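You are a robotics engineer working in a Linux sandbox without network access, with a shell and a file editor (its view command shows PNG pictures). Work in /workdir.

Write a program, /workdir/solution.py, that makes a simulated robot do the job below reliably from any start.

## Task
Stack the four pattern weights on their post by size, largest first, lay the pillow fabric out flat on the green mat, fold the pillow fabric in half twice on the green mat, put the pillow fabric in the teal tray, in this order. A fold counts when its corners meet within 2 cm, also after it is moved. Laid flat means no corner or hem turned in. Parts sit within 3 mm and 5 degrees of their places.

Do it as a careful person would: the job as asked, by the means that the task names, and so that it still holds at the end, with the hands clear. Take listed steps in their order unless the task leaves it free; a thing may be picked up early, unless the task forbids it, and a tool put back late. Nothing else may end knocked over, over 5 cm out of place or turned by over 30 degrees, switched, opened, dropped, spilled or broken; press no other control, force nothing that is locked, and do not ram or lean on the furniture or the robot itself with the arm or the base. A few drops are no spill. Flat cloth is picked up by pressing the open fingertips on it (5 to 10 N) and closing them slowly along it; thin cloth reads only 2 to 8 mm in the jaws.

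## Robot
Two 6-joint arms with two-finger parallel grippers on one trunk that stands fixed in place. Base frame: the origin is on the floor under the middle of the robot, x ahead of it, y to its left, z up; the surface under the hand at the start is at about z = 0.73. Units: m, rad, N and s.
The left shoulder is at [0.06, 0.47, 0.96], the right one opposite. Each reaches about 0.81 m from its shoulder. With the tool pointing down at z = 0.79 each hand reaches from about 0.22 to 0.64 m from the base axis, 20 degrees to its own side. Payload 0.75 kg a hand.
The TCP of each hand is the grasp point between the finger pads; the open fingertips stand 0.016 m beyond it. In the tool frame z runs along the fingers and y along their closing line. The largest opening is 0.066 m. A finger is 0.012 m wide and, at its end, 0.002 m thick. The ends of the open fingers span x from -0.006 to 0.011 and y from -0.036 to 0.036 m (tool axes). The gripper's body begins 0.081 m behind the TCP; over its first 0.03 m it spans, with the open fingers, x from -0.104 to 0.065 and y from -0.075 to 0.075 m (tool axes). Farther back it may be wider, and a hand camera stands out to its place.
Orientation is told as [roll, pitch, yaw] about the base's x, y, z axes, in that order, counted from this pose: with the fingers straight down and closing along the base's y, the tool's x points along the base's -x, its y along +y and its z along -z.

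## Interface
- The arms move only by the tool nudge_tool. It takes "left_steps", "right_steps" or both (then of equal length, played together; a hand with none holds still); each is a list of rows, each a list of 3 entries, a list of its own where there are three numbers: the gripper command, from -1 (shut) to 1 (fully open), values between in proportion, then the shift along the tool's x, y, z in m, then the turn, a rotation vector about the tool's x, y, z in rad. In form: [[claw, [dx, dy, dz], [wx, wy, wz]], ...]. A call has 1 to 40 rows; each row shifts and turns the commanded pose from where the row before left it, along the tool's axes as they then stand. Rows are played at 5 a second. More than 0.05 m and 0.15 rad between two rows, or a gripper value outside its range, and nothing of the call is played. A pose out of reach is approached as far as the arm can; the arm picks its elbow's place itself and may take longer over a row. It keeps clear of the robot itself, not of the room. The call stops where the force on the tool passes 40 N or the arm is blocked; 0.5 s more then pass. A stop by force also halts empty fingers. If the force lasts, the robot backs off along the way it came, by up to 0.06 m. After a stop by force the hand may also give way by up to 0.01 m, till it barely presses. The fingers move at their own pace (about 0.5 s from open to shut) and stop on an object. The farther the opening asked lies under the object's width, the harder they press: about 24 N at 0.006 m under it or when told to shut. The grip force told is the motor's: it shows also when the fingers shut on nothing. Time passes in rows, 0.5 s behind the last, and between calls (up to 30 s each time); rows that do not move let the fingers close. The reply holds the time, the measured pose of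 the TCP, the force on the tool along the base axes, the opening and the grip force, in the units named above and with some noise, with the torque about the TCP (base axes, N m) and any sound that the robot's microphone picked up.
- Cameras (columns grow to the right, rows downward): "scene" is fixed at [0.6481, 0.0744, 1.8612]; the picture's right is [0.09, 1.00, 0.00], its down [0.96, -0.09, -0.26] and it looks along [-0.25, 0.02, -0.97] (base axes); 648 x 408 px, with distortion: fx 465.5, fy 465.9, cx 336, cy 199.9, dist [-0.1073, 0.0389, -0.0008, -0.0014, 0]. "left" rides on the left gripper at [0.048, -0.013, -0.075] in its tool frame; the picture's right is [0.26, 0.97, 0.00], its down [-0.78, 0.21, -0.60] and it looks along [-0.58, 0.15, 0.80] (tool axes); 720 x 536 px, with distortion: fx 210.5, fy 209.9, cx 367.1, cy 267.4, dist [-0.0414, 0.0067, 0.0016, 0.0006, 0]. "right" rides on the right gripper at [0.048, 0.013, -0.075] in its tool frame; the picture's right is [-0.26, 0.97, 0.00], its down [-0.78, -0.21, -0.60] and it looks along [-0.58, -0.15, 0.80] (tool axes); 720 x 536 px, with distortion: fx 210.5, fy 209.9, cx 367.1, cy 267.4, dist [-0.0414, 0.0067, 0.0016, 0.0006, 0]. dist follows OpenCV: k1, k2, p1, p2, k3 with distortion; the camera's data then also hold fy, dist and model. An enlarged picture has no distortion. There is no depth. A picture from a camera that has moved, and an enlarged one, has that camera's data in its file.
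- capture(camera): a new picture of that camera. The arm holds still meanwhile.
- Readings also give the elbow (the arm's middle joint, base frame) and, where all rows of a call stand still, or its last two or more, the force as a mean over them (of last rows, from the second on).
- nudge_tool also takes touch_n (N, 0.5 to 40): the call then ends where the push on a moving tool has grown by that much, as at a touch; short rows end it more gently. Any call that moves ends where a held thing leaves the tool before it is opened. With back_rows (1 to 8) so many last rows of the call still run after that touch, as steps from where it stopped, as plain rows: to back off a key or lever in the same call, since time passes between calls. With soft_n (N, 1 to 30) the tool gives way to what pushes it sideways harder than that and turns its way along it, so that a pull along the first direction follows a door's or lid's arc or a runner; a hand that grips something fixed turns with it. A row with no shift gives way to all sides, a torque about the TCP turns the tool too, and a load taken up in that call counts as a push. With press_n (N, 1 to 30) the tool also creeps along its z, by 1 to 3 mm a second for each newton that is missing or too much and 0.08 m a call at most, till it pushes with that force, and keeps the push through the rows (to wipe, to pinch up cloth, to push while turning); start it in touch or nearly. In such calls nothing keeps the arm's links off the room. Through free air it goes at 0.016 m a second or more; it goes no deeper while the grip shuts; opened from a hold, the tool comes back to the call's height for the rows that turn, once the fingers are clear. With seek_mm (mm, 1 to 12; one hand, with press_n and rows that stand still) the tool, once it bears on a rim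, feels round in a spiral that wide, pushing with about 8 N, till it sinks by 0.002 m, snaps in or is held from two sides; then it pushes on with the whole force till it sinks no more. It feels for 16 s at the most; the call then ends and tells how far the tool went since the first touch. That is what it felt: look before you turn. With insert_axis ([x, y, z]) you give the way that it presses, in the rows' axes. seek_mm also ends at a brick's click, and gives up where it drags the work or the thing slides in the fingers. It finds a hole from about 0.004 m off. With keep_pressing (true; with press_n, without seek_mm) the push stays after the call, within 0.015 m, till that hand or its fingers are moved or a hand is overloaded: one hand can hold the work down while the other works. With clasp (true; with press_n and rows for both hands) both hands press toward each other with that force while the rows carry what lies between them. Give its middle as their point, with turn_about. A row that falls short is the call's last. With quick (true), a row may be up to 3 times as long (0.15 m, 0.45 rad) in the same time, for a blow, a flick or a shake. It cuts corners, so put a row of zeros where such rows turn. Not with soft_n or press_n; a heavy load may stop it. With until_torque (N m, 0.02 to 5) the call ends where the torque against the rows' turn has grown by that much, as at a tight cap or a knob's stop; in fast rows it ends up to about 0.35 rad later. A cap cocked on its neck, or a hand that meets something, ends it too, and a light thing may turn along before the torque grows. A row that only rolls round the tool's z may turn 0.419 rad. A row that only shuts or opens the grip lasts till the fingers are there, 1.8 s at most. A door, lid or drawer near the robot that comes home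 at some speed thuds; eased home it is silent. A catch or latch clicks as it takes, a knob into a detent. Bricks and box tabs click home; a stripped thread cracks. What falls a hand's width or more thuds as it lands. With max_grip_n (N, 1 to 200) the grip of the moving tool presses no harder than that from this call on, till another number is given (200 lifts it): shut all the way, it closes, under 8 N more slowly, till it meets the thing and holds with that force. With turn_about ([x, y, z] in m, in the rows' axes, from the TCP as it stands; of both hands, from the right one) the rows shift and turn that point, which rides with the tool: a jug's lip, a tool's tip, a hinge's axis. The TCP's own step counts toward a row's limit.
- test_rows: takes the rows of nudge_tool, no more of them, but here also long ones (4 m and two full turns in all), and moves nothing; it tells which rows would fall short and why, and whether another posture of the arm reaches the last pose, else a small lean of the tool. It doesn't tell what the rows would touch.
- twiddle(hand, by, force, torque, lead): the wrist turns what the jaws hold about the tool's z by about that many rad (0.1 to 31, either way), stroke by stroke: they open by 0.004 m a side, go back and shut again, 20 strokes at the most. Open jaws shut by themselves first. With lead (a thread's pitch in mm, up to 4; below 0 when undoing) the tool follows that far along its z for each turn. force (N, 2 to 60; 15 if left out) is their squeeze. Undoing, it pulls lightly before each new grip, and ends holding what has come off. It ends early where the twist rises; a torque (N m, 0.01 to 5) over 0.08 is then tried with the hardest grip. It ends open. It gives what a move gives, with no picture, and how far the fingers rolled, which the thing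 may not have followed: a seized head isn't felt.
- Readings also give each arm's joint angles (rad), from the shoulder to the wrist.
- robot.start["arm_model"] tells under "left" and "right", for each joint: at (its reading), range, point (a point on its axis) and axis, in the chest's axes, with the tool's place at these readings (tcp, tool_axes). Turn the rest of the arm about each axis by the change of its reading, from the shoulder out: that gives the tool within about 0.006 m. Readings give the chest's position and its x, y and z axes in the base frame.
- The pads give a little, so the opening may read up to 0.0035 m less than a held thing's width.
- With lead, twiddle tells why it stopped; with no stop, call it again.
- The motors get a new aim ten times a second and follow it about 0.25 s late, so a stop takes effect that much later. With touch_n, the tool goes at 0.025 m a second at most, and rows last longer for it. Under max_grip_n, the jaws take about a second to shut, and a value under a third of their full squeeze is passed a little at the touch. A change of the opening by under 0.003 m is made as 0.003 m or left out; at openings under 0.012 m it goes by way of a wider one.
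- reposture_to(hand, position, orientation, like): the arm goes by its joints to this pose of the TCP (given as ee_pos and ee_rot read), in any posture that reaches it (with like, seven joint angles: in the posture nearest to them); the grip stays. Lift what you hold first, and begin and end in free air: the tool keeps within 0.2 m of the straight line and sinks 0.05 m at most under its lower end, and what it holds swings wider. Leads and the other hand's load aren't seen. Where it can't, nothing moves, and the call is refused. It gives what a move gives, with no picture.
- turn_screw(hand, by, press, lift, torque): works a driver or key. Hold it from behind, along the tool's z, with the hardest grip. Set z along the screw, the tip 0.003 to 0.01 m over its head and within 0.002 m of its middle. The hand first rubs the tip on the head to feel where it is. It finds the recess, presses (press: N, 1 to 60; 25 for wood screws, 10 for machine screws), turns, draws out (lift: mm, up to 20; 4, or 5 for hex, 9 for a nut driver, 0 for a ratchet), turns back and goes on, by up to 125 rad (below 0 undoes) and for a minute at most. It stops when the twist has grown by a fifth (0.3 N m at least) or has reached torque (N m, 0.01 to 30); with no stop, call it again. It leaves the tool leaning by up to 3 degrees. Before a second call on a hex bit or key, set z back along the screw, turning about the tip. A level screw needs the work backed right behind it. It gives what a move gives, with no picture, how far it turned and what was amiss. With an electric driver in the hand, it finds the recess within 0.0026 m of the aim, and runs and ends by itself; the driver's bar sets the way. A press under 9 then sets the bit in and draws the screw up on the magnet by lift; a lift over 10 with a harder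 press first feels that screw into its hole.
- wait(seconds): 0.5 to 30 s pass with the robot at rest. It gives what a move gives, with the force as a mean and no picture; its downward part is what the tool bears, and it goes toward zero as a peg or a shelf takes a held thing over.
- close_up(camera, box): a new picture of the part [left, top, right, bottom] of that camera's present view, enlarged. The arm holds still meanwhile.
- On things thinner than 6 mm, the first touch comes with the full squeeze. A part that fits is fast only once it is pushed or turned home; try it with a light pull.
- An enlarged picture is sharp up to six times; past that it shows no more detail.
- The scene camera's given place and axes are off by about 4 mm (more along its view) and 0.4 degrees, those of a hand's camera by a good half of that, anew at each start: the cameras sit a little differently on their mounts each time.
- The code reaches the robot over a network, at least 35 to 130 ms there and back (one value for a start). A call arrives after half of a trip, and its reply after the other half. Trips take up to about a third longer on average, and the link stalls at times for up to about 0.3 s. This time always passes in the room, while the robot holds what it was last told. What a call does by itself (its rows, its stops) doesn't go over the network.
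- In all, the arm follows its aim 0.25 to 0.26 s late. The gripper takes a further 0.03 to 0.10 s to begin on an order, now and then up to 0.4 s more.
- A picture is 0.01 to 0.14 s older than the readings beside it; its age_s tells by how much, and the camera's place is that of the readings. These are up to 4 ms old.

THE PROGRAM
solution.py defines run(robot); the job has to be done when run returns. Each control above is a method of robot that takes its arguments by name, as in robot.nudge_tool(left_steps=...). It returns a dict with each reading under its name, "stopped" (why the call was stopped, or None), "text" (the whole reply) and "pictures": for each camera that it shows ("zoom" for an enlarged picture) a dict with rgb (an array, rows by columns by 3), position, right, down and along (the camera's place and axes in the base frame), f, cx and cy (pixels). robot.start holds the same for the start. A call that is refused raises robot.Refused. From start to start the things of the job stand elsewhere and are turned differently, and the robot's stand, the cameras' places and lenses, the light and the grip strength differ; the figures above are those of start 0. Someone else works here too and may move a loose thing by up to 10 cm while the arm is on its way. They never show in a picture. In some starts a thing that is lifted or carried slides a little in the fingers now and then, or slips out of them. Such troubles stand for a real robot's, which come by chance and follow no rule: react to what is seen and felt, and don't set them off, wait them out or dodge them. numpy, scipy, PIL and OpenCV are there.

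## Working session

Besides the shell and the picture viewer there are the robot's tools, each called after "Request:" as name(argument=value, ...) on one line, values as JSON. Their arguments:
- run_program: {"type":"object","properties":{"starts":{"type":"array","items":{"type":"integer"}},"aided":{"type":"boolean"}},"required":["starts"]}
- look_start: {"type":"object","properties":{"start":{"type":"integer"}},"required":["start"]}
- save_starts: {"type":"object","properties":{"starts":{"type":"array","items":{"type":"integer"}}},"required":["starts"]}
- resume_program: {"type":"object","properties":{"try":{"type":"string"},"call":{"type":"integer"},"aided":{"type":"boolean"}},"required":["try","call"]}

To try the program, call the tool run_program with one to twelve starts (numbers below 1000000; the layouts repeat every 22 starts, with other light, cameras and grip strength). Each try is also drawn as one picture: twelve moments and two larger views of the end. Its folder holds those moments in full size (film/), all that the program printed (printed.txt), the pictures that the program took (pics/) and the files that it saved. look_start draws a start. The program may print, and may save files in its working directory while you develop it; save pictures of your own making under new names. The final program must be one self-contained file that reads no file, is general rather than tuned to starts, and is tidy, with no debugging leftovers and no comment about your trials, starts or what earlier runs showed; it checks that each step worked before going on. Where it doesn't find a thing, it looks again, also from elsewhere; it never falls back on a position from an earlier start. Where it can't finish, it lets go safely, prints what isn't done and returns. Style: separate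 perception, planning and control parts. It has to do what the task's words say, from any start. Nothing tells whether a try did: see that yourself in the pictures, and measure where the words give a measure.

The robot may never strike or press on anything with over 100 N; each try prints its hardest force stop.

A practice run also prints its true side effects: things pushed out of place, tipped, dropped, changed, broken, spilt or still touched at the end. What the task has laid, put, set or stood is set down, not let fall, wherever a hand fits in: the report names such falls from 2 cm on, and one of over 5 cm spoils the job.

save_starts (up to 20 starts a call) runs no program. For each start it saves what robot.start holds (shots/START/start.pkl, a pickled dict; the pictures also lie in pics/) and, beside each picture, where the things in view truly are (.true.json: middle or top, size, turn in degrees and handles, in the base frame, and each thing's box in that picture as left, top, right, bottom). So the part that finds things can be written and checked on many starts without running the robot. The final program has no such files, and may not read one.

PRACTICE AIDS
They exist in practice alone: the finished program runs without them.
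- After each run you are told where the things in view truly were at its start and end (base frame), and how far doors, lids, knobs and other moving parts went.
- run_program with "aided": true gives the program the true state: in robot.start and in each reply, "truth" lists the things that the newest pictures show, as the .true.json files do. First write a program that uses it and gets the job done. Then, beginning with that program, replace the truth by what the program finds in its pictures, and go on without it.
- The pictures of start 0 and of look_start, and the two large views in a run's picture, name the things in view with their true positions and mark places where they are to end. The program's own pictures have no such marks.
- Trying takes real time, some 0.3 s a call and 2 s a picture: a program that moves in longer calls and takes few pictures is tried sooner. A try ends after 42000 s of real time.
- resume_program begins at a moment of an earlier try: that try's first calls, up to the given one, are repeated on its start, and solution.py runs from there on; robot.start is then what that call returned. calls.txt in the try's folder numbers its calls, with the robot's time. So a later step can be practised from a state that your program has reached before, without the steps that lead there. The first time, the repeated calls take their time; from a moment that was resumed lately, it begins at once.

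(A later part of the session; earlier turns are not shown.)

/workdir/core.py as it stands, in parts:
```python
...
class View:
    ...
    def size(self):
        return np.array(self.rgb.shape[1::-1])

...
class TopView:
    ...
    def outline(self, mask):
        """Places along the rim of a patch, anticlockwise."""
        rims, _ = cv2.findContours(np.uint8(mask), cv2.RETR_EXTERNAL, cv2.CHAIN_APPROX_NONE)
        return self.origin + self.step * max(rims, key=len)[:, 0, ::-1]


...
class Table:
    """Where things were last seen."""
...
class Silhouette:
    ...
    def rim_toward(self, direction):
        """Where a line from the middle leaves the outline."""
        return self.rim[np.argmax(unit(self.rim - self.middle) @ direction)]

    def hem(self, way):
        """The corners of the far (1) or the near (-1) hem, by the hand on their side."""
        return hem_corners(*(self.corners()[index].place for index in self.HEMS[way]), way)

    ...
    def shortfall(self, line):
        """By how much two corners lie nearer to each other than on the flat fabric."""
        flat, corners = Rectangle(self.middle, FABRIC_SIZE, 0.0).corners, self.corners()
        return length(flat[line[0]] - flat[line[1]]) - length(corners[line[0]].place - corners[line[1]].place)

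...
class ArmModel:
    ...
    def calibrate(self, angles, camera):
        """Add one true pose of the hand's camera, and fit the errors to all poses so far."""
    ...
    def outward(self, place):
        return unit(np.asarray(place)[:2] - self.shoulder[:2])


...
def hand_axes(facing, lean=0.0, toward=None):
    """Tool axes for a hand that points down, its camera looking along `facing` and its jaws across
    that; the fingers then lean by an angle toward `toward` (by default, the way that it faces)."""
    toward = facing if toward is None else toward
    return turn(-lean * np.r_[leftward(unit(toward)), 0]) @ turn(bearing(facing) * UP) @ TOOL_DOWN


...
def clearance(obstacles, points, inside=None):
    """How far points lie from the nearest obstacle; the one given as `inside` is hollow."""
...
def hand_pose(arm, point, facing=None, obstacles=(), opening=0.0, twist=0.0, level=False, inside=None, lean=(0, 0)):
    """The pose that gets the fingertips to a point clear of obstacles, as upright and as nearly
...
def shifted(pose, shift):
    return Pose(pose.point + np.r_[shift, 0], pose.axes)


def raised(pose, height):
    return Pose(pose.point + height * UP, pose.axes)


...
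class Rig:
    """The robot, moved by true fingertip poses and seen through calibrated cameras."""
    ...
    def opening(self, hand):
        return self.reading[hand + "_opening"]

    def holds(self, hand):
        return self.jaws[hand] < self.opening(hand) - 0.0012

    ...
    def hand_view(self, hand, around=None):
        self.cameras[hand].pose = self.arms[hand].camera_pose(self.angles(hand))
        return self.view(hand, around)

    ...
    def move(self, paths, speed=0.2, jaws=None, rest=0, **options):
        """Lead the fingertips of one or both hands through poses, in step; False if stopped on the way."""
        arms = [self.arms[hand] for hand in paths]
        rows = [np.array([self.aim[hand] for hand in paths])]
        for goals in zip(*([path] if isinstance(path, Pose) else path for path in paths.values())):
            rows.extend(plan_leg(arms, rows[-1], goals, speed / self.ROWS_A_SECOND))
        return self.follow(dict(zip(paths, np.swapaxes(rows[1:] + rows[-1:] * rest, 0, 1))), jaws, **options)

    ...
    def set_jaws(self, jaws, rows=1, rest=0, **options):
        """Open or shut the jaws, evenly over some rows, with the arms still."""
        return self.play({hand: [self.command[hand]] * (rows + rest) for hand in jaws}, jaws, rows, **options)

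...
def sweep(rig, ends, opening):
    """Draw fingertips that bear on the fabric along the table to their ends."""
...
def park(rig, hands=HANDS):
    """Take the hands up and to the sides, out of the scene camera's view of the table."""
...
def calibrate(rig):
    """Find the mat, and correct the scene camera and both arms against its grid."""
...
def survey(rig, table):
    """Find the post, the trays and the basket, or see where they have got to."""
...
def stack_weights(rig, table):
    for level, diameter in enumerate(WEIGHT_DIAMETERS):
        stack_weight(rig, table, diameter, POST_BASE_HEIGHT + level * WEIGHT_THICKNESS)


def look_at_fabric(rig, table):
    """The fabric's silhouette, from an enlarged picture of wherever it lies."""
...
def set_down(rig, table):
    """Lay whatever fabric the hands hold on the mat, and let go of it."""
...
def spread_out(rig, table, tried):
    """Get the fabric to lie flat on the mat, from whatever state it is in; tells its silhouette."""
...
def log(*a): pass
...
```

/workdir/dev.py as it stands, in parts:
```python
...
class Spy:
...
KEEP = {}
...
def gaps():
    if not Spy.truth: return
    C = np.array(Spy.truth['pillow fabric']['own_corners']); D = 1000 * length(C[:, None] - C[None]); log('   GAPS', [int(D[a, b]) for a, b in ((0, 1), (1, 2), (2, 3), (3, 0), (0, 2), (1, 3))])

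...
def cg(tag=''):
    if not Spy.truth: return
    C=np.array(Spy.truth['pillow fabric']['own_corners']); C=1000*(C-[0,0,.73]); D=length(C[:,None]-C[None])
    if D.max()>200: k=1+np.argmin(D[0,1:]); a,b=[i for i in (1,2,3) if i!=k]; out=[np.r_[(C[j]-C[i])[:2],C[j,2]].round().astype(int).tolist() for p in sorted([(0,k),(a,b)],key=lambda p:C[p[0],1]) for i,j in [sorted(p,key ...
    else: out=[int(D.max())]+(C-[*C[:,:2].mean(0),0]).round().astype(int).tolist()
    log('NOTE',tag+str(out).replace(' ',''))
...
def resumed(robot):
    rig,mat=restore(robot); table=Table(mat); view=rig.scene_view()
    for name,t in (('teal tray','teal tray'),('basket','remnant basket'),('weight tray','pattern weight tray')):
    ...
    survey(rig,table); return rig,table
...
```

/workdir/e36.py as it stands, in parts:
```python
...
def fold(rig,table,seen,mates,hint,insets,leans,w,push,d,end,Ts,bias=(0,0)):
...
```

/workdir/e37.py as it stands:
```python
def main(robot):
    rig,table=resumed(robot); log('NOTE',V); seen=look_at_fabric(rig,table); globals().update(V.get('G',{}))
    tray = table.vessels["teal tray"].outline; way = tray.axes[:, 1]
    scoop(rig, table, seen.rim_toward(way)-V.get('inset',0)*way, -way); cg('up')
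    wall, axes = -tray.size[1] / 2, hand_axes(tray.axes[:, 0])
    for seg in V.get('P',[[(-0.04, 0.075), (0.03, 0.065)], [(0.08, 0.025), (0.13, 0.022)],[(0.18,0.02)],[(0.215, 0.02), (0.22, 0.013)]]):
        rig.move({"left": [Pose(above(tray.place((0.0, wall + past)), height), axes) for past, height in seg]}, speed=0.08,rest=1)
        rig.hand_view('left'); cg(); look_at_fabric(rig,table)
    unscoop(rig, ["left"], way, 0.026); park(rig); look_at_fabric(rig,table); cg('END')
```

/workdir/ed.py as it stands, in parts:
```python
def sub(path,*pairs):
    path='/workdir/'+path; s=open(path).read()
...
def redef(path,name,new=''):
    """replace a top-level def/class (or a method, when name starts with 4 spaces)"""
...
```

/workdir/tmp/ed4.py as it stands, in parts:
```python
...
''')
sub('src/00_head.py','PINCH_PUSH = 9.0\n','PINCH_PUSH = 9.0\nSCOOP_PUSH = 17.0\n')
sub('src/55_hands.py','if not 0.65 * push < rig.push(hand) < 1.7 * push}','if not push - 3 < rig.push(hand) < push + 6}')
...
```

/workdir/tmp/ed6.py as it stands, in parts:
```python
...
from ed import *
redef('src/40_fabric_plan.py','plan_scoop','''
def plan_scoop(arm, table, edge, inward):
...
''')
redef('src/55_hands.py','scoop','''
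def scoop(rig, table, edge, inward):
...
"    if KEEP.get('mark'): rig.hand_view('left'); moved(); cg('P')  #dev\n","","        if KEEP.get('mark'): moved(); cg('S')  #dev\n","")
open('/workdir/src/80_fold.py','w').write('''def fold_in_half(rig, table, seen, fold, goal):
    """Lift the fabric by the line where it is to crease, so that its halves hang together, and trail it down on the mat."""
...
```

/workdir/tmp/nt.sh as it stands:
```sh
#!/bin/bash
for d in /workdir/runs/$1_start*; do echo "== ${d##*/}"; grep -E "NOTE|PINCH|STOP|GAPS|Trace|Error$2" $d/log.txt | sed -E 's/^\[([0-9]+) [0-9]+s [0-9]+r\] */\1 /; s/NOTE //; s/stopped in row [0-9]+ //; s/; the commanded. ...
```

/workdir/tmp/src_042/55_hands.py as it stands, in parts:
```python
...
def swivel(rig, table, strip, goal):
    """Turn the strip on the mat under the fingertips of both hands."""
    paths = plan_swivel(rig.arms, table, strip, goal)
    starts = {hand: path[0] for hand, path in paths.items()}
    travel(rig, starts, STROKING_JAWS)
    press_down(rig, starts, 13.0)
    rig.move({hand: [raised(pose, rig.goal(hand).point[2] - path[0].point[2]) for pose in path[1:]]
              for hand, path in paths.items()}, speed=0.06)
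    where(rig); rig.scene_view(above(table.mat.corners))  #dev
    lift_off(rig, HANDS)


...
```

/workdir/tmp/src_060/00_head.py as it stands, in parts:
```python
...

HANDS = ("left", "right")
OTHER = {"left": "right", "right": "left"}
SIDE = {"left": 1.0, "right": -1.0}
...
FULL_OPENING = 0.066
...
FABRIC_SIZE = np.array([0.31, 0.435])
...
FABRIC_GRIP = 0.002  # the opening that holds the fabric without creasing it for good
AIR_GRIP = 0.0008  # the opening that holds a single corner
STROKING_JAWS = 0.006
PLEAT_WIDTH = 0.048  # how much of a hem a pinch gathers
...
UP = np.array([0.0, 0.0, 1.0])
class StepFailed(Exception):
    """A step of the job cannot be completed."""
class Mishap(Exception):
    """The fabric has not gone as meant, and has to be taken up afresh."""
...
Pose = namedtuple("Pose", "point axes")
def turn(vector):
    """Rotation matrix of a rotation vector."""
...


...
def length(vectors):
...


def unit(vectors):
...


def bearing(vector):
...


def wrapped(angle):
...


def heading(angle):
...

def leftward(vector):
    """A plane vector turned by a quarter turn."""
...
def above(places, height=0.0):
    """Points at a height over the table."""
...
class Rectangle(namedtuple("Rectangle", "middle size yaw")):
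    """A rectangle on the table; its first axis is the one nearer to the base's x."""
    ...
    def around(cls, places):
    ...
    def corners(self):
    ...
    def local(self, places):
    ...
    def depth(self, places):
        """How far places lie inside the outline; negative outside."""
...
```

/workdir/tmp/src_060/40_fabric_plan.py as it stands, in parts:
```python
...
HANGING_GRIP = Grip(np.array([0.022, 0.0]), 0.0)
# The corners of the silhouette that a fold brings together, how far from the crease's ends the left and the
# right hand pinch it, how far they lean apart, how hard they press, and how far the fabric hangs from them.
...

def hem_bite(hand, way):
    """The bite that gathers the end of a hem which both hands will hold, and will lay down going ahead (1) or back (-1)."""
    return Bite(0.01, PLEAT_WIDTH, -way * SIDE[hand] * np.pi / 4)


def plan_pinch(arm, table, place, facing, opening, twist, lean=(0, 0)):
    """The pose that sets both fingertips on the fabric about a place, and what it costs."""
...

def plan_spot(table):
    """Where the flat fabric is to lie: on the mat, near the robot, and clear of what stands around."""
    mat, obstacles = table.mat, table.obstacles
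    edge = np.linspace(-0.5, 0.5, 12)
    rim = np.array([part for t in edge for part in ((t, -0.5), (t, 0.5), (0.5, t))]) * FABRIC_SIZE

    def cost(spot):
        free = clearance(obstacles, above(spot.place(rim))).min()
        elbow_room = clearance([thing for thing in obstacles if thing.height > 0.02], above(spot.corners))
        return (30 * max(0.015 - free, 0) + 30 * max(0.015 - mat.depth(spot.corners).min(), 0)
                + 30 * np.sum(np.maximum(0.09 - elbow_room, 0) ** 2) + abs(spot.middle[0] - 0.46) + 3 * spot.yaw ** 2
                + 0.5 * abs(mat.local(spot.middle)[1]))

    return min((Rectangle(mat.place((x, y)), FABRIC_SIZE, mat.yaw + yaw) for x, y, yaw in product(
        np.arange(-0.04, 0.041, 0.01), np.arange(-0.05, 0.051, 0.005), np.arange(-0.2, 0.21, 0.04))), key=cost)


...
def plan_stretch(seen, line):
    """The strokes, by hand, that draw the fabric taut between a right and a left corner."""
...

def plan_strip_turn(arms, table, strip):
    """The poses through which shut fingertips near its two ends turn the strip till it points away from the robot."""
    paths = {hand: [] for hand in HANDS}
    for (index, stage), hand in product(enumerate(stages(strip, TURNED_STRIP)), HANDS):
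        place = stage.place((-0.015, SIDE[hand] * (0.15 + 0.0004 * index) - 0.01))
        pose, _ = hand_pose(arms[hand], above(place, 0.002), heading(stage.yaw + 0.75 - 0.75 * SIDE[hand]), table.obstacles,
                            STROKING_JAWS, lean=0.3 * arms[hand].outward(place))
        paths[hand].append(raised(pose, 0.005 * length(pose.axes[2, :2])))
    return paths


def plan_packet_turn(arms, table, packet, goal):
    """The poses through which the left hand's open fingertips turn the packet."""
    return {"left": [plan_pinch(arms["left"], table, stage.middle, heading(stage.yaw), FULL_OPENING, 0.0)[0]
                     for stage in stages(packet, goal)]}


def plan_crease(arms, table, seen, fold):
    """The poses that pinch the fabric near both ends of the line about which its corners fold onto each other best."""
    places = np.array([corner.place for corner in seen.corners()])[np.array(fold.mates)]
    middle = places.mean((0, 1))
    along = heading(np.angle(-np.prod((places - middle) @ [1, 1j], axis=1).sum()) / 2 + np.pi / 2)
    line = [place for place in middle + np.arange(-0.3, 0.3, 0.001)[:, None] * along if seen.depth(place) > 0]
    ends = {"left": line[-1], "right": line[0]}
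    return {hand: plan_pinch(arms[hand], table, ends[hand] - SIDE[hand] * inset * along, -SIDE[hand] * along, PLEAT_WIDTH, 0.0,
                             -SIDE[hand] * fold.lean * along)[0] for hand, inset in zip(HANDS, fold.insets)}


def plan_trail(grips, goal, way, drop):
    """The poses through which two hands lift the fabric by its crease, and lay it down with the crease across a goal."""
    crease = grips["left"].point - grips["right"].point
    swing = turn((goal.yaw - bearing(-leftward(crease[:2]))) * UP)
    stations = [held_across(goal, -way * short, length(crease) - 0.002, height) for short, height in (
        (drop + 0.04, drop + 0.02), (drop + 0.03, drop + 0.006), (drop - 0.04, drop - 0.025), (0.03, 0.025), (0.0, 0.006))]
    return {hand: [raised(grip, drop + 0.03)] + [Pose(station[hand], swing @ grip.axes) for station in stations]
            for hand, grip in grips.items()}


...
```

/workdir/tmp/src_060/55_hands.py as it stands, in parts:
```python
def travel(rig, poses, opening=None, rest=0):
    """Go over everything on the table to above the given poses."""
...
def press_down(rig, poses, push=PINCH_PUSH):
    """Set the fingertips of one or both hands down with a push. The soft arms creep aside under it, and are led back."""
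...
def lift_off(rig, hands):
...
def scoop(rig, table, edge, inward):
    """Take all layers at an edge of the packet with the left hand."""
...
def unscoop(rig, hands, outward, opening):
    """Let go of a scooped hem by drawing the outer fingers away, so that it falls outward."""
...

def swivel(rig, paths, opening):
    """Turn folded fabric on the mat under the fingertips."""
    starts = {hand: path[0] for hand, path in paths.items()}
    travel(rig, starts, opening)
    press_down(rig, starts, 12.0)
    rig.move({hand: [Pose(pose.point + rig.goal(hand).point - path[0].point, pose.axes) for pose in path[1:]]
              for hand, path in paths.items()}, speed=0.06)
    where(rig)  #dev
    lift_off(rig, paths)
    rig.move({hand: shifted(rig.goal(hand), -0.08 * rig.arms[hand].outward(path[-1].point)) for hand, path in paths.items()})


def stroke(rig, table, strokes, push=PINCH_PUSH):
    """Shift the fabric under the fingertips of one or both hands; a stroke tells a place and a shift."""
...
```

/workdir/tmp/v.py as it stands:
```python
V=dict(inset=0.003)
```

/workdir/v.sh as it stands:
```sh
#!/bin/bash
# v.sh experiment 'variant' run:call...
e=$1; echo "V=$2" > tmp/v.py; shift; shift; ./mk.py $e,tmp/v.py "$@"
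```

Request:
resume_program(try="064_start8", call=214, aided=true)

```text
start 8: the program ran to its end; ended at 316 s after 37 calls; force stops 0; side effects: none; picture: runs/065_start8/film.png
truly, at the start (base frame, m): weight post middle [0.56, -0.364, 0.772], turned -36.0 degrees; large pattern weight middle [0.422, -0.431, 0.744], turned -90.0 degrees; medium pattern weight middle [0.329, -0.364, 0.744], turned -90.0 degrees; small pattern weight middle [0.329, -0.442, 0.744], turned -90.0 degrees; tiny pattern weight middle [0.407, -0.353, 0.744], turned -172.0 degrees; pillow fabric middle [0.647, 0.311, 0.753], its own corners [[0.718, 0.412, 0.745], [0.546, 0.39, 0.739], [0.56, 0.217, 0.739], [0.761, 0.244, 0.747]], 28% lying open; green mat top [0.475, -0.025, 0.73], turned 90.0 degrees; fabric tray top [0.398, 0.363, 0.734], turned -87.0 degrees; pattern weight tray middle [0.375, -0.401, 0.736], turned -90.0 degrees
truly, at the end (base frame, m): weight post middle [0.56, -0.364, 0.772], turned -36.0 degrees; large pattern weight middle [0.422, -0.431, 0.744], turned -90.0 degrees; medium pattern weight middle [0.329, -0.364, 0.744], turned -90.0 degrees; small pattern weight middle [0.329, -0.442, 0.744], turned -90.0 degrees; tiny pattern weight middle [0.407, -0.353, 0.744], turned -172.0 degrees; pillow fabric middle [0.387, 0.37, 0.739], its own corners [[0.461, 0.254, 0.735], [0.448, 0.263, 0.738], [0.441, 0.251, 0.735], [0.444, 0.269, 0.737]], 26% lying open; green mat top [0.475, -0.025, 0.73], turned 90.0 degrees; fabric tray top [0.398, 0.364, 0.734], turned -87.0 degrees; teal tray middle [0.398, 0.364, 0.75], turned -87.0 degrees; pattern weight tray middle [0.375, -0.401, 0.736], turned -90.0 degrees
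```

```bash
cd /workdir; for n in 065; do tmp/nt.sh $n | tr '|' '\n'; done; R=0.2 python3 tmp/hv.py 065 5 8:220-300
```

```text
== 065_start8
216 {'inset': 0.003}
225 STOP (left hand): LT
227 Pl0.0039
228 up[19,[12,-6,1],[-2,0,3],[-7,-2,1],[-3,7,2]]
231 [19,[12,-6,1],[-1,0,3],[-7,-2,1],[-3,7,2]]
235 [24,[13,3,17],[-1,-1,28],[-7,-8,9],[-6,6,26]]
239 [25,[12,-1,42],[1,2,38],[-8,-1,38],[-5,0,23]]
243 [21,[12,-5,5],[0,4,7],[-8,-8,5],[-4,10,6]]
251 END[22,[12,-5,5],[0,4,8],[-8,-8,5],[-4,10,7]]
```

View /workdir/tmp/a.png

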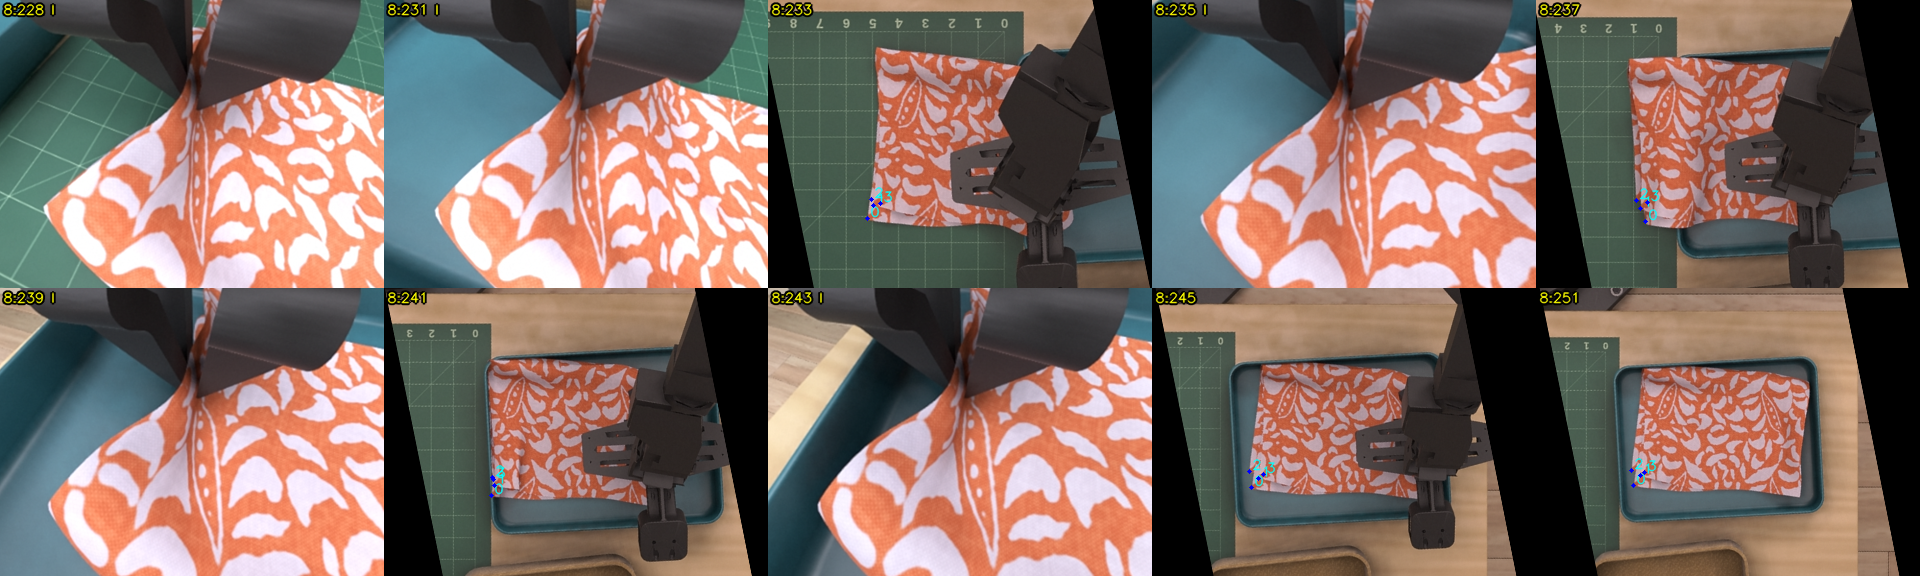

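```bash
cd /workdir; cat ed.py mk.py; sed -n 60,119p src/15_things.py
```

```text
def sub(path,*pairs):
    path='/workdir/'+path; s=open(path).read()
    for a,b in zip(pairs[::2],pairs[1::2]):
        assert s.count(a)==1,(path,s.count(a),a); s=s.replace(a,b)
    open(path,'w').write(s)
def redef(path,name,new=''):
    """replace a top-level def/class (or a method, when name starts with 4 spaces)"""
    import re
    path='/workdir/'+path; s=open(path).read(); ind=name[:len(name)-len(name.lstrip())]; name=name.strip()
    m=re.search(rf'^{ind}(def|class) {name}\b.*?(?=^ {{0,{len(ind)}}}\S|\Z)',s,re.S|re.M); assert m,name
    new=new.strip('\n'); tail=m.group(0)[len(m.group(0).rstrip('\n')):]
    open(path,'w').write(s[:m.start()]+(new+tail if new else '')+s[m.end():])
#!/usr/bin/env python3
"""mk.py [experiment.py [run call]] : build solution.py"""
import sys, glob, pickle, base64, zlib, re
src=''.join(open(f).read() for f in sorted(glob.glob('/workdir/src/*.py')))
open('/workdir/core.py','w').write(src+'\ndef log(*a): pass\ndef off_truth(*a): pass\ndef top_error(*a): pass\n')
if len(sys.argv)==1:
    out=''.join(l for l in src.splitlines(True) if not l.rstrip().endswith('#dev')).rstrip()+'\n'
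else:
    out=src.replace('def run(robot)','def real_run(robot)')+open('/workdir/dev.py').read()+''.join(open(f).read() for f in sys.argv[1].split(','))
    if len(sys.argv)>2:
        D=[]
        for arg in sys.argv[2:]:
            r,n=arg.split(':'); d=pickle.load(open(f'/workdir/runs/{r}/state.pkl','rb')); n=int(n)
            d['state']=d.pop('states')[n]; d['n']=n; d['name']=r; D.append(d)
        out+='\nSTATE=%r\n'%base64.b64encode(zlib.compress(pickle.dumps(D)))
open('/workdir/solution.py','w').write(out); compile(out,'solution.py','exec')


def find_post(view, near, spread, step=0.0005, least_score=0.45):
    middle, score = find_disc(view, near, spread, [POST_BASE_DIAMETER], POST_BASE_HEIGHT, step)
    log('post', middle, round(score, 2), off_truth('weight post', middle))  #dev
    return middle if score > least_score else None


Obstacle = namedtuple("Obstacle", "outline height")
Vessel = namedtuple("Vessel", "rim_size wall height floor")
VESSELS = {"teal tray": Vessel((0.197, 0.257), 0.003, 0.04, 0.004),
           "basket": Vessel((0.215, 0.195), 0.005, 0.06, 0.005),
           "weight tray": Vessel((0.17, 0.15), 0.01, 0.012, 0.007)}


class Table:
    """Where things were last seen."""

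    def __init__(self, mat):
        self.mat = mat
        self.post = None
        self.weights = {}
        self.vessels = {}

    @property
    def obstacles(self):
        post = [Obstacle(Rectangle(self.post, np.full(2, width), 0.0), height)
                for width, height in ((0.95 * POST_BASE_DIAMETER, POST_BASE_HEIGHT), (0.05, POST_HEIGHT))]
        return list(self.vessels.values()) + post

    def vessel_at(self, place):
        return next((name for name, vessel in self.vessels.items() if vessel.outline.depth(place) > 0), None)

    def floor_at(self, place):
        name = self.vessel_at(place)
        return VESSELS[name].floor if name else 0.0

    def see_post(self, view):
        near, spread = (self.mat.middle, 0.55) if self.post is None else (self.post, 0.2)
        seen = find_post(view, near, spread, 0.002)
        self.post = self.post if seen is None else seen

    def see_vessel(self, view, name, near, spread=0.12):
        kind = VESSELS[name]
        rim, score = find_rim(view, near, spread, kind.rim_size, kind.height)
        log(name, rim.middle, round(score, 2), off_truth(name, rim.middle))  #dev
        if score > 0.4:
            self.vessels[name] = Obstacle(rim.grown(kind.wall / 2), kind.height)
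        return score > 0.4

    def see_weight(self, view, diameter, near, spread, step=0.0007):
        """Look for a loose weight, in its tray or on the table."""
        middle, score = find_weight(view, diameter, near, spread, self.floor_at(near), step)
        middle, score = find_weight(view, diameter, middle, 0.015, self.floor_at(middle), step)
        log('weight', diameter, middle, round(score, 2), off_truth(diameter, middle))  #dev
        if score > 0.66:
            self.weights[diameter] = middle
        return score > 0.66
```

```bash
cd /workdir; python3 - <<'E'
from ed import *
P='src/40_fabric_plan.py'
s=open(P).read()
a=s.index("# The corners of the silhouette that a fold"); b=s.index("\n\n\ndef hem_bite")
s=s[:a]+'''# The corners of the silhouette that a fold brings together, how much of its crease the jaws gather, how
# hard they press, and the size that it leaves.
Fold = namedtuple("Fold", "mates opening push size")
FIRST_FOLD = Fold(((3, 0), (2, 1)), PLEAT_WIDTH, 11.0, FABRIC_SIZE[::-1] * [0.5, 1])
SECOND_FOLD = Fold(((0, 1), (3, 2)), FULL_OPENING, 21.0, FABRIC_SIZE / 2)
CREASE_BIAS = 0.004  # the half that lands below goes the longer way round, and is given more fabric'''+s[b:]
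open(P,'w').write(s)
redef(P,'plan_packet_turn')
redef(P,'stages','''
def plan_fold_spot(arms, table, lying):
    """Where to slide the flat fabric, so that a hand reaches the middle of its far hem nearly upright."""
    def cost(spot):
        arm, ahead = arms["left" if spot.middle[1] > 0 else "right"], spot.axes[:, 0]
        return (plan_pinch(arm, table, spot.place((0.125, 0.0)), ahead, PLEAT_WIDTH, 0.0)[1] + 30 * crowding(table, spot)
                + 5 * max(-table.mat.depth(spot.corners).min(), 0) + 30 * max(0.255 - spot.corners[:, 0].min(), 0)
                + 3 * length(spot.corners - lying.corners).mean())

    return min((Rectangle(np.array([x, side * y]), FABRIC_SIZE, side * yaw) for x, y, yaw, side in product(
        np.arange(0.42, 0.47, 0.01), np.arange(0.04, 0.11, 0.015), (-0.08, 0.0, 0.08), (-1, 1))), key=cost)
''')
redef(P,'plan_spot','''
def crowding(table, spot):
    """By how much the flat fabric on a spot would come too near to what stands around."""
    rim = np.linspace(spot.corners, np.roll(spot.corners, 1, axis=0), 16)
    return max(0.015 - clearance(table.obstacles, above(rim)).min(), 0)


def plan_spot(table):
    """Where the flat fabric is to lie: on the mat, near the robot, and clear of what stands around."""
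    mat, tall = table.mat, [thing for thing in table.obstacles if thing.height > 0.02]

    def cost(spot):
        elbow_room = clearance(tall, above(spot.corners))
        return (30 * crowding(table, spot) + 30 * max(0.015 - mat.depth(spot.corners).min(), 0)
                + 30 * np.sum(np.maximum(0.09 - elbow_room, 0) ** 2) + abs(spot.middle[0] - 0.46) + 3 * spot.yaw ** 2
                + 0.5 * abs(mat.local(spot.middle)[1]))

    return min((Rectangle(mat.place((x, y)), FABRIC_SIZE, mat.yaw + yaw) for x, y, yaw in product(
        np.arange(-0.04, 0.041, 0.01), np.arange(-0.05, 0.051, 0.005), np.arange(-0.2, 0.21, 0.04))), key=cost)
''')
redef(P,'plan_strip_turn','''
def plan_quarter_turn(arms, table, lying):
    """The poses through which shut fingertips near its two ends turn the folded fabric, till its crease is on the left."""
    paths = {hand: [] for hand in HANDS}
    for share, hand in product(np.linspace(0, 1, 10), HANDS):
        stage = Rectangle((1 - share) * lying.middle + share * np.array([0.45, 0.02]), None, (1 - share) * lying.yaw - share * 1.5)
        place = stage.place((0.0, SIDE[hand] * (0.115 + 0.003 * share)))
        pose, _ = hand_pose(arms[hand], above(place, 0.002), heading(stage.yaw + 0.75 - 0.75 * SIDE[hand]), table.obstacles,
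                            STROKING_JAWS, lean=0.3 * arms[hand].outward(place))
        paths[hand].append(raised(pose, 0.005 * length(pose.axes[2, :2])))
    return paths
''')
redef(P,'plan_crease','''
def plan_crease(arms, table, seen, fold, toward_left, holds):
    """The poses that pinch the fabric on the line about which its corners fold onto each other best.

    toward_left: roughly the way along that line from the right hand to the left.
    holds: by hand, how far from the line's end it pinches, and how far it leans away from the other."""
    places = np.array([corner.place for corner in seen.corners()])[np.array(fold.mates)]
    along = heading(np.angle(-np.prod((places - places.mean((0, 1))) @ [1, 1j], axis=1).sum()) / 2 + np.pi / 2)
    along *= np.copysign(1, along @ toward_left)
    middle = places.mean((0, 1)) - CREASE_BIAS * leftward(along)
    line = [place for place in middle + np.arange(-0.3, 0.3, 0.001)[:, None] * along if seen.depth(place) > 0]
    grips = {}
    for hand, end in zip(HANDS, (line[-1], line[0])):
        arm, inward, (inset, lean) = arms[hand], -SIDE[hand] * along, holds[hand]
        facing = along * np.copysign(1, along @ arm.outward(end))
        grips[hand], cost = plan_pinch(arm, table, end + inset * inward, facing, fold.opening, 0.0, lean * inward)
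        log('cost', hand, cost)  #dev
        if cost > 10:
            raise Mishap("a crease is out of reach")
    return grips


def plan_packet_spot(table):
    """Where the hands are to lay the second crease down, so that the packet lies on the mat in line with the tray."""
    tray, mat = table.vessels["teal tray"].outline, table.mat
    place = tray.place((-0.043, -0.35))
    place[1] = min(place[1], 0.11)
    return tray._replace(middle=mat.place(np.clip(mat.local(place), (-0.15, -0.15), (0.0, 0.11))))
''')
redef(P,'plan_trail','''
def plan_trail(grips, fold, goal):
    """The poses through which two hands lift the fabric by its crease, turn that across a goal,
    and trail the fabric down toward the robot: so far that every layer is drawn straight."""
    middle, crease = (grips["left"].point + grips["right"].point) / 2, grips["left"].point - grips["right"].point
    swing, drop, drag = wrapped(goal.yaw - bearing(-leftward(crease[:2]))), fold.size[0] - fold.opening / 2 + 0.012, 0.1
    start = goal.place((drop + drag + 0.015, 0.0))
    stations = [((1 - share) * middle[:2] + share * start, drop + 0.028, share) for share in np.linspace(0, 1, 7)]
    stations += [(goal.place((short, 0.0)), height, 1.0) for short, height in (
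        (drop + drag, drop), (drop + drag - 0.07, drop - 0.02), (drag + 0.02, 0.08), (drag - 0.03, 0.02), (0.0, 0.008))]
    paths = {hand: [] for hand in HANDS}
    for (place, height, share), (hand, grip) in product(stations, grips.items()):
        tilt = share * np.clip(3 * (place[0] - 0.47), 0, 0.7)
        axes = turn(-tilt * np.r_[goal.axes[:, 1], 0]) if share == 1 else np.eye(3)
        axes = turn(share * swing * UP) @ turn(-tilt * unit(crease))
        paths[hand].append(Pose(above(place, height) + 0.99 * axes @ (grip.point - middle), axes @ grip.axes))
    return {hand: path[:7] for hand, path in paths.items()}, {hand: path[7:] for hand, path in paths.items()}
'''.replace("        axes = turn(-tilt * np.r_[goal.axes[:, 1], 0]) if share == 1 else np.eye(3)\n",""))
open('src/80_fold.py','w').write('''def look_afresh(rig, table):
    """Take the hands out of the way and see how everything stands; tells the fabric's silhouette."""
    park(rig)
    survey(rig, table)
    return look_at_fabric(rig, table)


def square_up(rig, table, seen):
    """Slide the flat fabric within reach for its first fold, and draw it square; tells its silhouette."""
    spot = plan_fold_spot(rig.arms, table, seen.box)
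    log('fold spot', spot)  #dev
    for _ in range(5):
        gaps()  #dev
        shortfalls = [seen.shortfall(line) for line in seen.DIAGONALS]
        places = {hand: corner.place + 0.045 * corner.inward for hand, corner in seen.hem(-1).items()}
        if np.ptp(shortfalls) > 0.007:
            stroke(rig, table, plan_stretch(seen, seen.DIAGONALS[np.argmax(shortfalls)]))
        elif length(spot.place((0.125, 0.0)) - seen.box.place((0.125, 0.0))) > 0.012:
            stroke(rig, table, {hand: (place, spot.place(seen.box.local(place)) - place) for hand, place in places.items()})
        else:
            break
        seen = look_afresh(rig, table)
    if seen.area < 0.96 * FABRIC_SIZE.prod():
        raise Mishap("the fabric has rucked up")
    return seen


def take_crease(rig, grips, fold):
    """Gather a pleat of all layers in each hand. Jaws that have missed a lower layer let it out, and try farther in."""
    travel(rig, grips, fold.opening)
    hands = list(HANDS)
    for _ in range(3):
        press_down(rig, {hand: grips[hand] for hand in hands}, fold.push)
        rig.set_jaws(dict.fromkeys(HANDS, FABRIC_GRIP), rows=6, rest=3)
        for h in HANDS: log('PINCHED', h, rig.opening(h))  #dev
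        hands = [hand for hand in HANDS if fold is SECOND_FOLD and rig.opening(hand) < TWO_PLEATS]
        if not hands:
            return rig.move({hand: raised(grip, 0.04) for hand, grip in grips.items()}, speed=0.1)
        rig.set_jaws(dict.fromkeys(HANDS, fold.opening), rows=6)
        lift_off(rig, hands)
        for hand in hands:
            grips[hand] = shifted(grips[hand], 0.007 * unit(grips["left"].point - grips["right"].point)[:2])
    lift_off(rig, HANDS)
    raise Mishap("the jaws do not get hold of both layers")


def fold_in_half(rig, table, fold, grips, goal):
    """Lift the fabric by the line where it is to crease, so that its halves hang together, and trail it down on the mat."""
    take_crease(rig, grips, fold)
    for paths in plan_trail(grips, fold, goal):
        if not rig.move(paths, speed=0.12, rest=2):
            raise Mishap("a hand was stopped on its way")
        cg(); [rig.hand_view(h) for h in HANDS]; [log('PINCHED', h, rig.opening(h)) for h in HANDS]  #dev
    unscoop(rig, HANDS, -goal.axes[:, 0], 0.03)
    return check_fold(look_afresh(rig, table), fold)


def check_fold(seen, fold):
    cg('FOLD'); log('NOTE size', *(1000 * (seen.box.size - fold.size)).round(), round(seen.area / fold.size.prod(), 3))  #dev
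    if np.abs(seen.box.size - fold.size).max() > 0.04:
        raise Mishap("the fabric's corners do not meet")
    return seen


def fold_twice(rig, table, seen):
    """Fold the flat fabric across its length and then across its width; tells the packet's silhouette."""
    seen, mat = square_up(rig, table, seen), table.mat
    far = "left" if seen.middle[1] > 0 else "right"
    grips = plan_crease(rig.arms, table, seen, FIRST_FOLD, (SIDE[far], 0), {far: (0.03, 0.0), OTHER[far]: (0.025, 0.5)})
    goal = Rectangle(mat.place((-0.165, 0.0)) * [1, 0.5], None, 0.0)
    seen = fold_in_half(rig, table, FIRST_FOLD, grips, goal)
    swivel(rig, plan_quarter_turn(rig.arms, table, seen.box))
    grips = plan_crease(rig.arms, table, look_afresh(rig, table), SECOND_FOLD, (0, 1), {"left": (0.07, 0.6), "right": (0.025, 0.5)})
    cg('SW')  #dev
    return fold_in_half(rig, table, SECOND_FOLD, grips, plan_packet_spot(table))


def put_in_tray(rig, table, seen):
    """Take the packet by its closed end and draw it over the tray's wall, so that its layers stay lying on each other."""
    way = seen.box.axes[:, 1]
    scoop(rig, table, seen.rim_toward(way) - 0.003 * way, -way)
    survey(rig, table)
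    tray = table.vessels["teal tray"].outline
    wall, axes = -tray.size[1] / 2, hand_axes(tray.axes[:, 0])
    if not rig.move({"left": [Pose(above(tray.place((0.0, wall + past)), height), axes) for past, height in (
            (-0.04, 0.075), (0.03, 0.065), (0.08, 0.025), (0.215, 0.02), (0.22, 0.013))]}, speed=0.08, rest=1):
        raise Mishap("a hand was stopped on its way")
    unscoop(rig, ["left"], tray.axes[:, 1], 0.026)
    seen = check_fold(look_afresh(rig, table), SECOND_FOLD)
    log('NOTE in', round(1000 * table.vessels["teal tray"].outline.depth(seen.rim).min()))  #dev
    if table.vessels["teal tray"].outline.depth(seen.rim).min() < -0.01:
        raise Mishap("the packet hangs over the tray's wall")


def put_fabric_away(rig, table, to_do):
    """Spread the fabric, fold it and put it in the tray; after a mishap it is taken up afresh."""
    tried = []
    for _ in range(FABRIC_ROUNDS):
        try:
            to_do[:] = STEPS[1:]
            seen = spread_out(rig, table, tried)
            log('NOTE FLAT', round(Spy.t))  #dev
            to_do.pop(0)
            seen = fold_twice(rig, table, seen)
            to_do.pop(0)
            put_in_tray(rig, table, seen)
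            return to_do.pop(0)
        except Mishap as mishap:
            log('NOTE MISHAP', mishap)  #dev
            trouble = str(mishap)
            set_down(rig, table)
    raise StepFailed(trouble)


def run(robot):
    rig, to_do = Rig(robot), list(STEPS)
    try:
        table = Table(calibrate(rig))
        park(rig)
        survey(rig, table)
        stack_weights(rig, table)
        put_fabric_away(rig, table, to_do)
    except StepFailed as trouble:
        print(f"Stopped, as {trouble}. Not done: {'; '.join(to_do)}.")
''')
sub('src/00_head.py','STROKING_JAWS =','TWO_PLEATS = 0.003  # the least that the jaws then read with two layers gathered in them\nSTROKING_JAWS =',
 'HANDS = ("left", "right")\n','STEPS = ("stack the weights on their post", "lay the fabric out flat", "fold it in half twice", "put it in the teal tray")\nFABRIC_ROUNDS = 8\nHANDS = ("left", "right")\n')
sub('src/55_hands.py','def swivel(rig, paths, opening):','def swivel(rig, paths):','travel(rig, starts, opening)','travel(rig, starts, STROKING_JAWS)')
open('e38.py','w').write('''def main(robot):
    rig=Rig(robot); table=Table(calibrate(rig)); KEEP['limit']=V.get('limit',300)
    try: put_fabric_away(rig,table,[]); log('NOTE DONE',round(Spy.t))
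    except StepFailed as e: log('NOTE FAILED',e)
''')
open('e39.py','w').write('''def main(robot):
    rig,table=resumed(robot); KEEP['limit']=Spy.t+V.get('limit',1); KEEP['peek']=V.get('peek'); globals().update(V.get('G',{}))
    try: put_fabric_away(rig,table,[]); log('NOTE DONE',round(Spy.t))
    except StepFailed as e: log('NOTE FAILED',e)
''')
E
./v.sh e39.py 'dict()' 028_start8:108
```

```text
(no output)
```

Request:
resume_program(try="028_start8", call=108, aided=true)

```text
start 8: the program ran to its end; ended at 309 s after 110 calls; force stops 0; side effects: none; picture: runs/066_start8/film.png
truly, at the start (base frame, m): weight post middle [0.56, -0.364, 0.772], turned -36.0 degrees; large pattern weight middle [0.422, -0.431, 0.744], turned -90.0 degrees; medium pattern weight middle [0.329, -0.364, 0.744], turned -90.0 degrees; small pattern weight middle [0.329, -0.442, 0.744], turned -90.0 degrees; tiny pattern weight middle [0.407, -0.353, 0.744], turned -172.0 degrees; pillow fabric middle [0.647, 0.311, 0.753], its own corners [[0.718, 0.412, 0.745], [0.546, 0.39, 0.739], [0.56, 0.217, 0.739], [0.761, 0.244, 0.747]], 28% lying open; green mat top [0.475, -0.025, 0.73], turned 90.0 degrees; fabric tray top [0.398, 0.363, 0.734], turned -87.0 degrees; pattern weight tray middle [0.375, -0.401, 0.736], turned -90.0 degrees
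truly, at the end (base frame, m): weight post middle [0.56, -0.364, 0.772], turned -36.0 degrees; large pattern weight middle [0.422, -0.431, 0.744], turned -90.0 degrees; medium pattern weight middle [0.329, -0.364, 0.744], turned -90.0 degrees; small pattern weight middle [0.329, -0.442, 0.744], turned -90.0 degrees; tiny pattern weight middle [0.407, -0.353, 0.744], turned -172.0 degrees; pillow fabric middle [0.397, 0.372, 0.739], its own corners [[0.48, 0.273, 0.735], [0.467, 0.283, 0.737], [0.457, 0.244, 0.735], [0.476, 0.277, 0.735]], 27% lying open; green mat top [0.475, -0.025, 0.73], turned 90.0 degrees; fabric tray top [0.398, 0.363, 0.734], turned -87.0 degrees; teal tray middle [0.398, 0.363, 0.75], turned -87.0 degrees; pattern weight tray middle [0.375, -0.401, 0.736], turned -90.0 degrees
```

```bash
cd /workdir; for n in 066; do tmp/nt.sh $n ; done; grep -h -e 'fold spot' -e cost -e Error runs/066*/log.txt; R=0.33 python3 tmp/t3.py 066 4 450 8:100-300
```

```text
== 066_start8
114 GAPS [424, 308, 435, 298, 544, 508]|114 oooo 12 12|114 FLAT 141|114 GAPS [424, 308, 435, 298, 544, 508]|126 GAPS [427, 308, 433, 308, 530, 529]|137 GAPS [427, 311, 433, 310, 535, 525]|148 GAPS [431, 308, 435, 309, 533, 530]|155 Pl0.0083|155 Pr0.0023|156 STOP (left hand): LT|160 [[2,-12,25],[11,-11,28]]|162 Pl0.0023|162 Pr0.0023|163 [[-1,9,1],[-5,-9,2]]|165 Pl0.0023|165 Pr0.0021|171 FOLD[[-1,9,1],[-5,-10,2]]|171 size 7.0 21.0 1.016|184 SW[[9,2,1],[-10,4,2]]|190 Pl0.0083|190 Pr0.0087|192 [29,[7,-7,13],[5,2,37],[-6,0,12],[-6,5,10]]|194 Pl0.003|194 Pr0.0035|195 [21,[6,-6,1],[-12,-3,2],[0,2,1],[6,8,1]]|197 Pl0.0035|197 Pr0.0032|203 FOLD[19,[6,-6,1],[-12,-2,3],[0,0,1],[5,8,1]]|203 size 14.0 2.0 1.013|209 Pl0.0035|218 FOLD[40,[10,4,5],[-3,14,7],[-13,-25,5],[6,8,5]]|218 size 14.0 32.0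 1.105|218 in 2|218 DONE 307|
[114 141s 11r] fold spot Rectangle(middle=array([ 0.43, -0.07]), size=array([0.31 , 0.435]), yaw=-0.0)
[148 188s 96r] cost left 0.0004000000000000412
[148 188s 96r] cost right 0.17639999999999928
[184 250s 265r] cost left 1.2356766523188507e-30
[184 250s 265r] cost right 0.0004000000000000412
```

View /workdir/tmp/a.png

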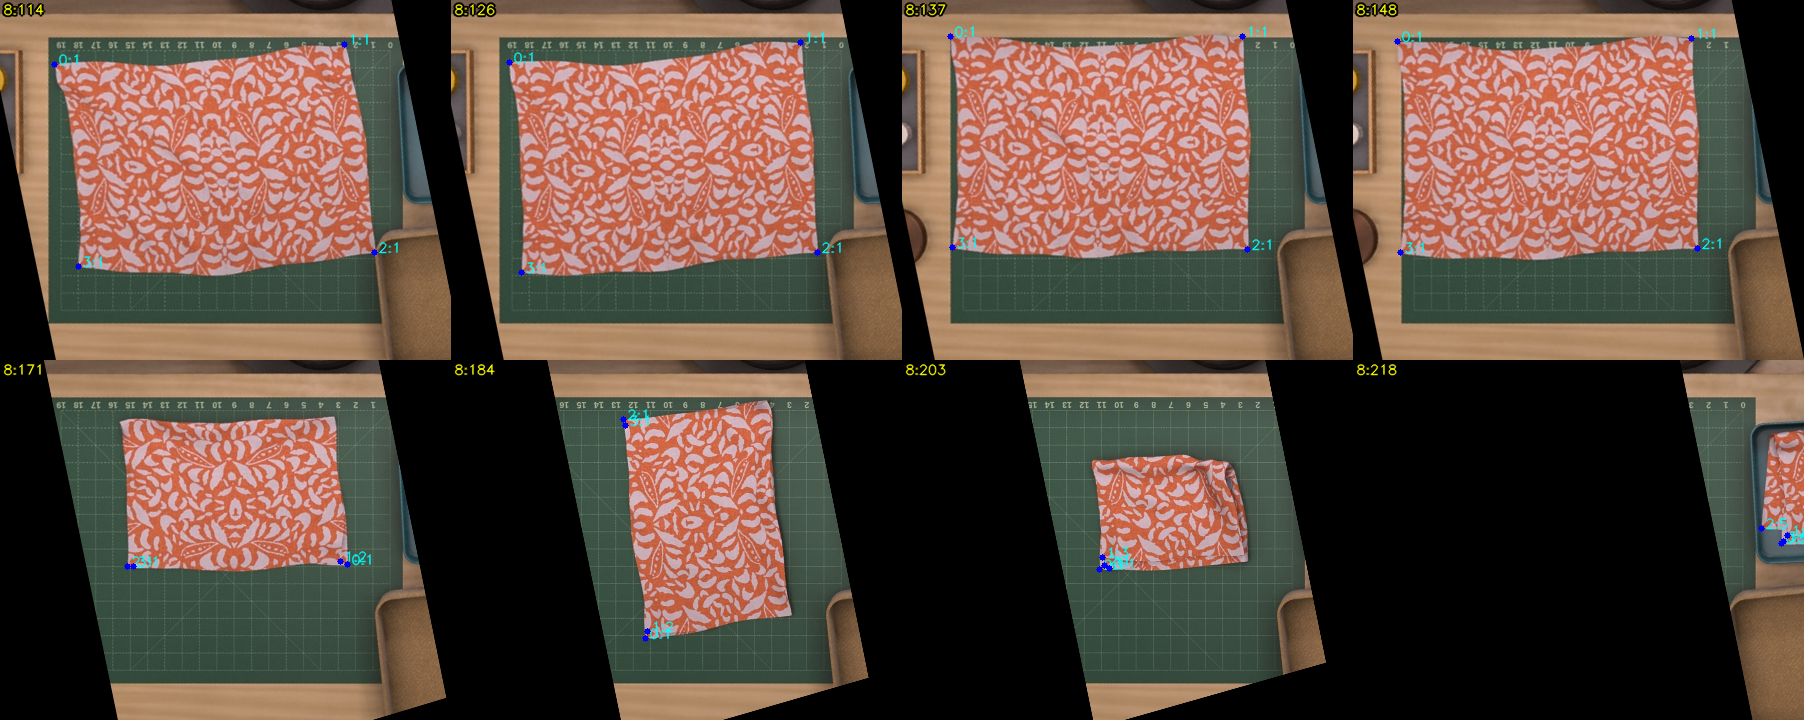

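```bash
cd /workdir; cat > e37.py <<'E'
def main(robot):
    rig,table=resumed(robot); log('NOTE',V); seen=look_at_fabric(rig,table); arm=rig.arms['left']
    tray = table.vessels["teal tray"].outline; way = seen.box.axes[:, 1]; flap=V['flap']
    place=seen.rim_toward(way)-(flap+0.033)*way+V.get('aside',0)*seen.box.axes[:,0]; loc=seen.box.local(place)
    pose=plan_pinch(arm,table,place,seen.box.axes[:,0],0.066,0.0)[0]
    travel(rig,{'left':pose},0.066); press_down(rig,{'left':pose},V.get('push',21.)); rig.set_jaws({'left':FABRIC_GRIP},rows=8)
    rig.move({'left':raised(pose,0.012)},speed=0.05,rest=2); log('PINCHED left',rig.opening('left')); rig.hand_view('left')
    wall, axes = -tray.size[1] / 2, hand_axes(tray.axes[:, 0]); end=loc[1]-0.033
    for seg in [[(wall-0.05, 0.085), (wall+0.04, 0.085)], [(wall+0.11, 0.055)],[(end+0.01, 0.035)]]:
        rig.move({"left": [Pose(above(tray.place((loc[0], past)), height), axes) for past, height in seg]}, speed=0.08,rest=1)
        rig.hand_view('left'); cg()
    look_at_fabric(rig,table)
    press_down(rig,{'left':Pose(above(tray.place((loc[0],end)),0.006),axes)},9.); rig.hand_view('left')
    sweep(rig,{'left':tray.place(loc)},0.066); rig.hand_view('left'); lift_off(rig,['left']); park(rig); look_at_fabric(rig,table); cg('END')
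E
./v.sh e37.py 'dict(flap=0.018)' 066_start8:203
```

```text
(no output)
```

Request:
resume_program(try="066_start8", call=203, aided=true)

```text
start 8: the program ran to its end; ended at 313 s after 33 calls; force stops 0; side effects: none; picture: runs/067_start8/film.png
truly, at the start (base frame, m): weight post middle [0.56, -0.364, 0.772], turned -36.0 degrees; large pattern weight middle [0.422, -0.431, 0.744], turned -90.0 degrees; medium pattern weight middle [0.329, -0.364, 0.744], turned -90.0 degrees; small pattern weight middle [0.329, -0.442, 0.744], turned -90.0 degrees; tiny pattern weight middle [0.407, -0.353, 0.744], turned -172.0 degrees; pillow fabric middle [0.647, 0.311, 0.753], its own corners [[0.718, 0.412, 0.745], [0.546, 0.39, 0.739], [0.56, 0.217, 0.739], [0.761, 0.244, 0.747]], 28% lying open; green mat top [0.475, -0.025, 0.73], turned 90.0 degrees; fabric tray top [0.398, 0.363, 0.734], turned -87.0 degrees; pattern weight tray middle [0.375, -0.401, 0.736], turned -90.0 degrees
truly, at the end (base frame, m): weight post middle [0.56, -0.364, 0.772], turned -36.0 degrees; large pattern weight middle [0.422, -0.431, 0.744], turned -90.0 degrees; medium pattern weight middle [0.329, -0.364, 0.744], turned -90.0 degrees; small pattern weight middle [0.329, -0.442, 0.744], turned -90.0 degrees; tiny pattern weight middle [0.407, -0.353, 0.744], turned -172.0 degrees; pillow fabric middle [0.394, 0.344, 0.742], its own corners [[0.477, 0.248, 0.735], [0.462, 0.253, 0.738], [0.467, 0.242, 0.735], [0.473, 0.25, 0.735]], 25% lying open; green mat top [0.475, -0.025, 0.73], turned 90.0 degrees; fabric tray top [0.398, 0.363, 0.734], turned -87.0 degrees; teal tray middle [0.398, 0.363, 0.75], turned -87.0 degrees; pattern weight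 tray middle [0.375, -0.401, 0.736], turned -90.0 degrees
```

```bash
cd /workdir; for n in 067; do tmp/nt.sh $n ; done; R=0.2 python3 tmp/hv.py 067 5 8:200-300
```

```text
== 067_start8
205 {'flap': 0.018}|213 STOP (left hand): LT|215 Pl0.0053|218 [17,[6,-4,1],[-6,8,4],[-4,-6,1],[2,1,1]]|221 [14,[7,0,38],[-6,2,31],[-3,-1,40],[2,0,32]]|223 [20,[7,0,6],[-6,9,8],[-5,-11,6],[3,3,5]]|236 END[16,[7,0,5],[-8,5,8],[-3,-6,5],[3,2,5]]|
```

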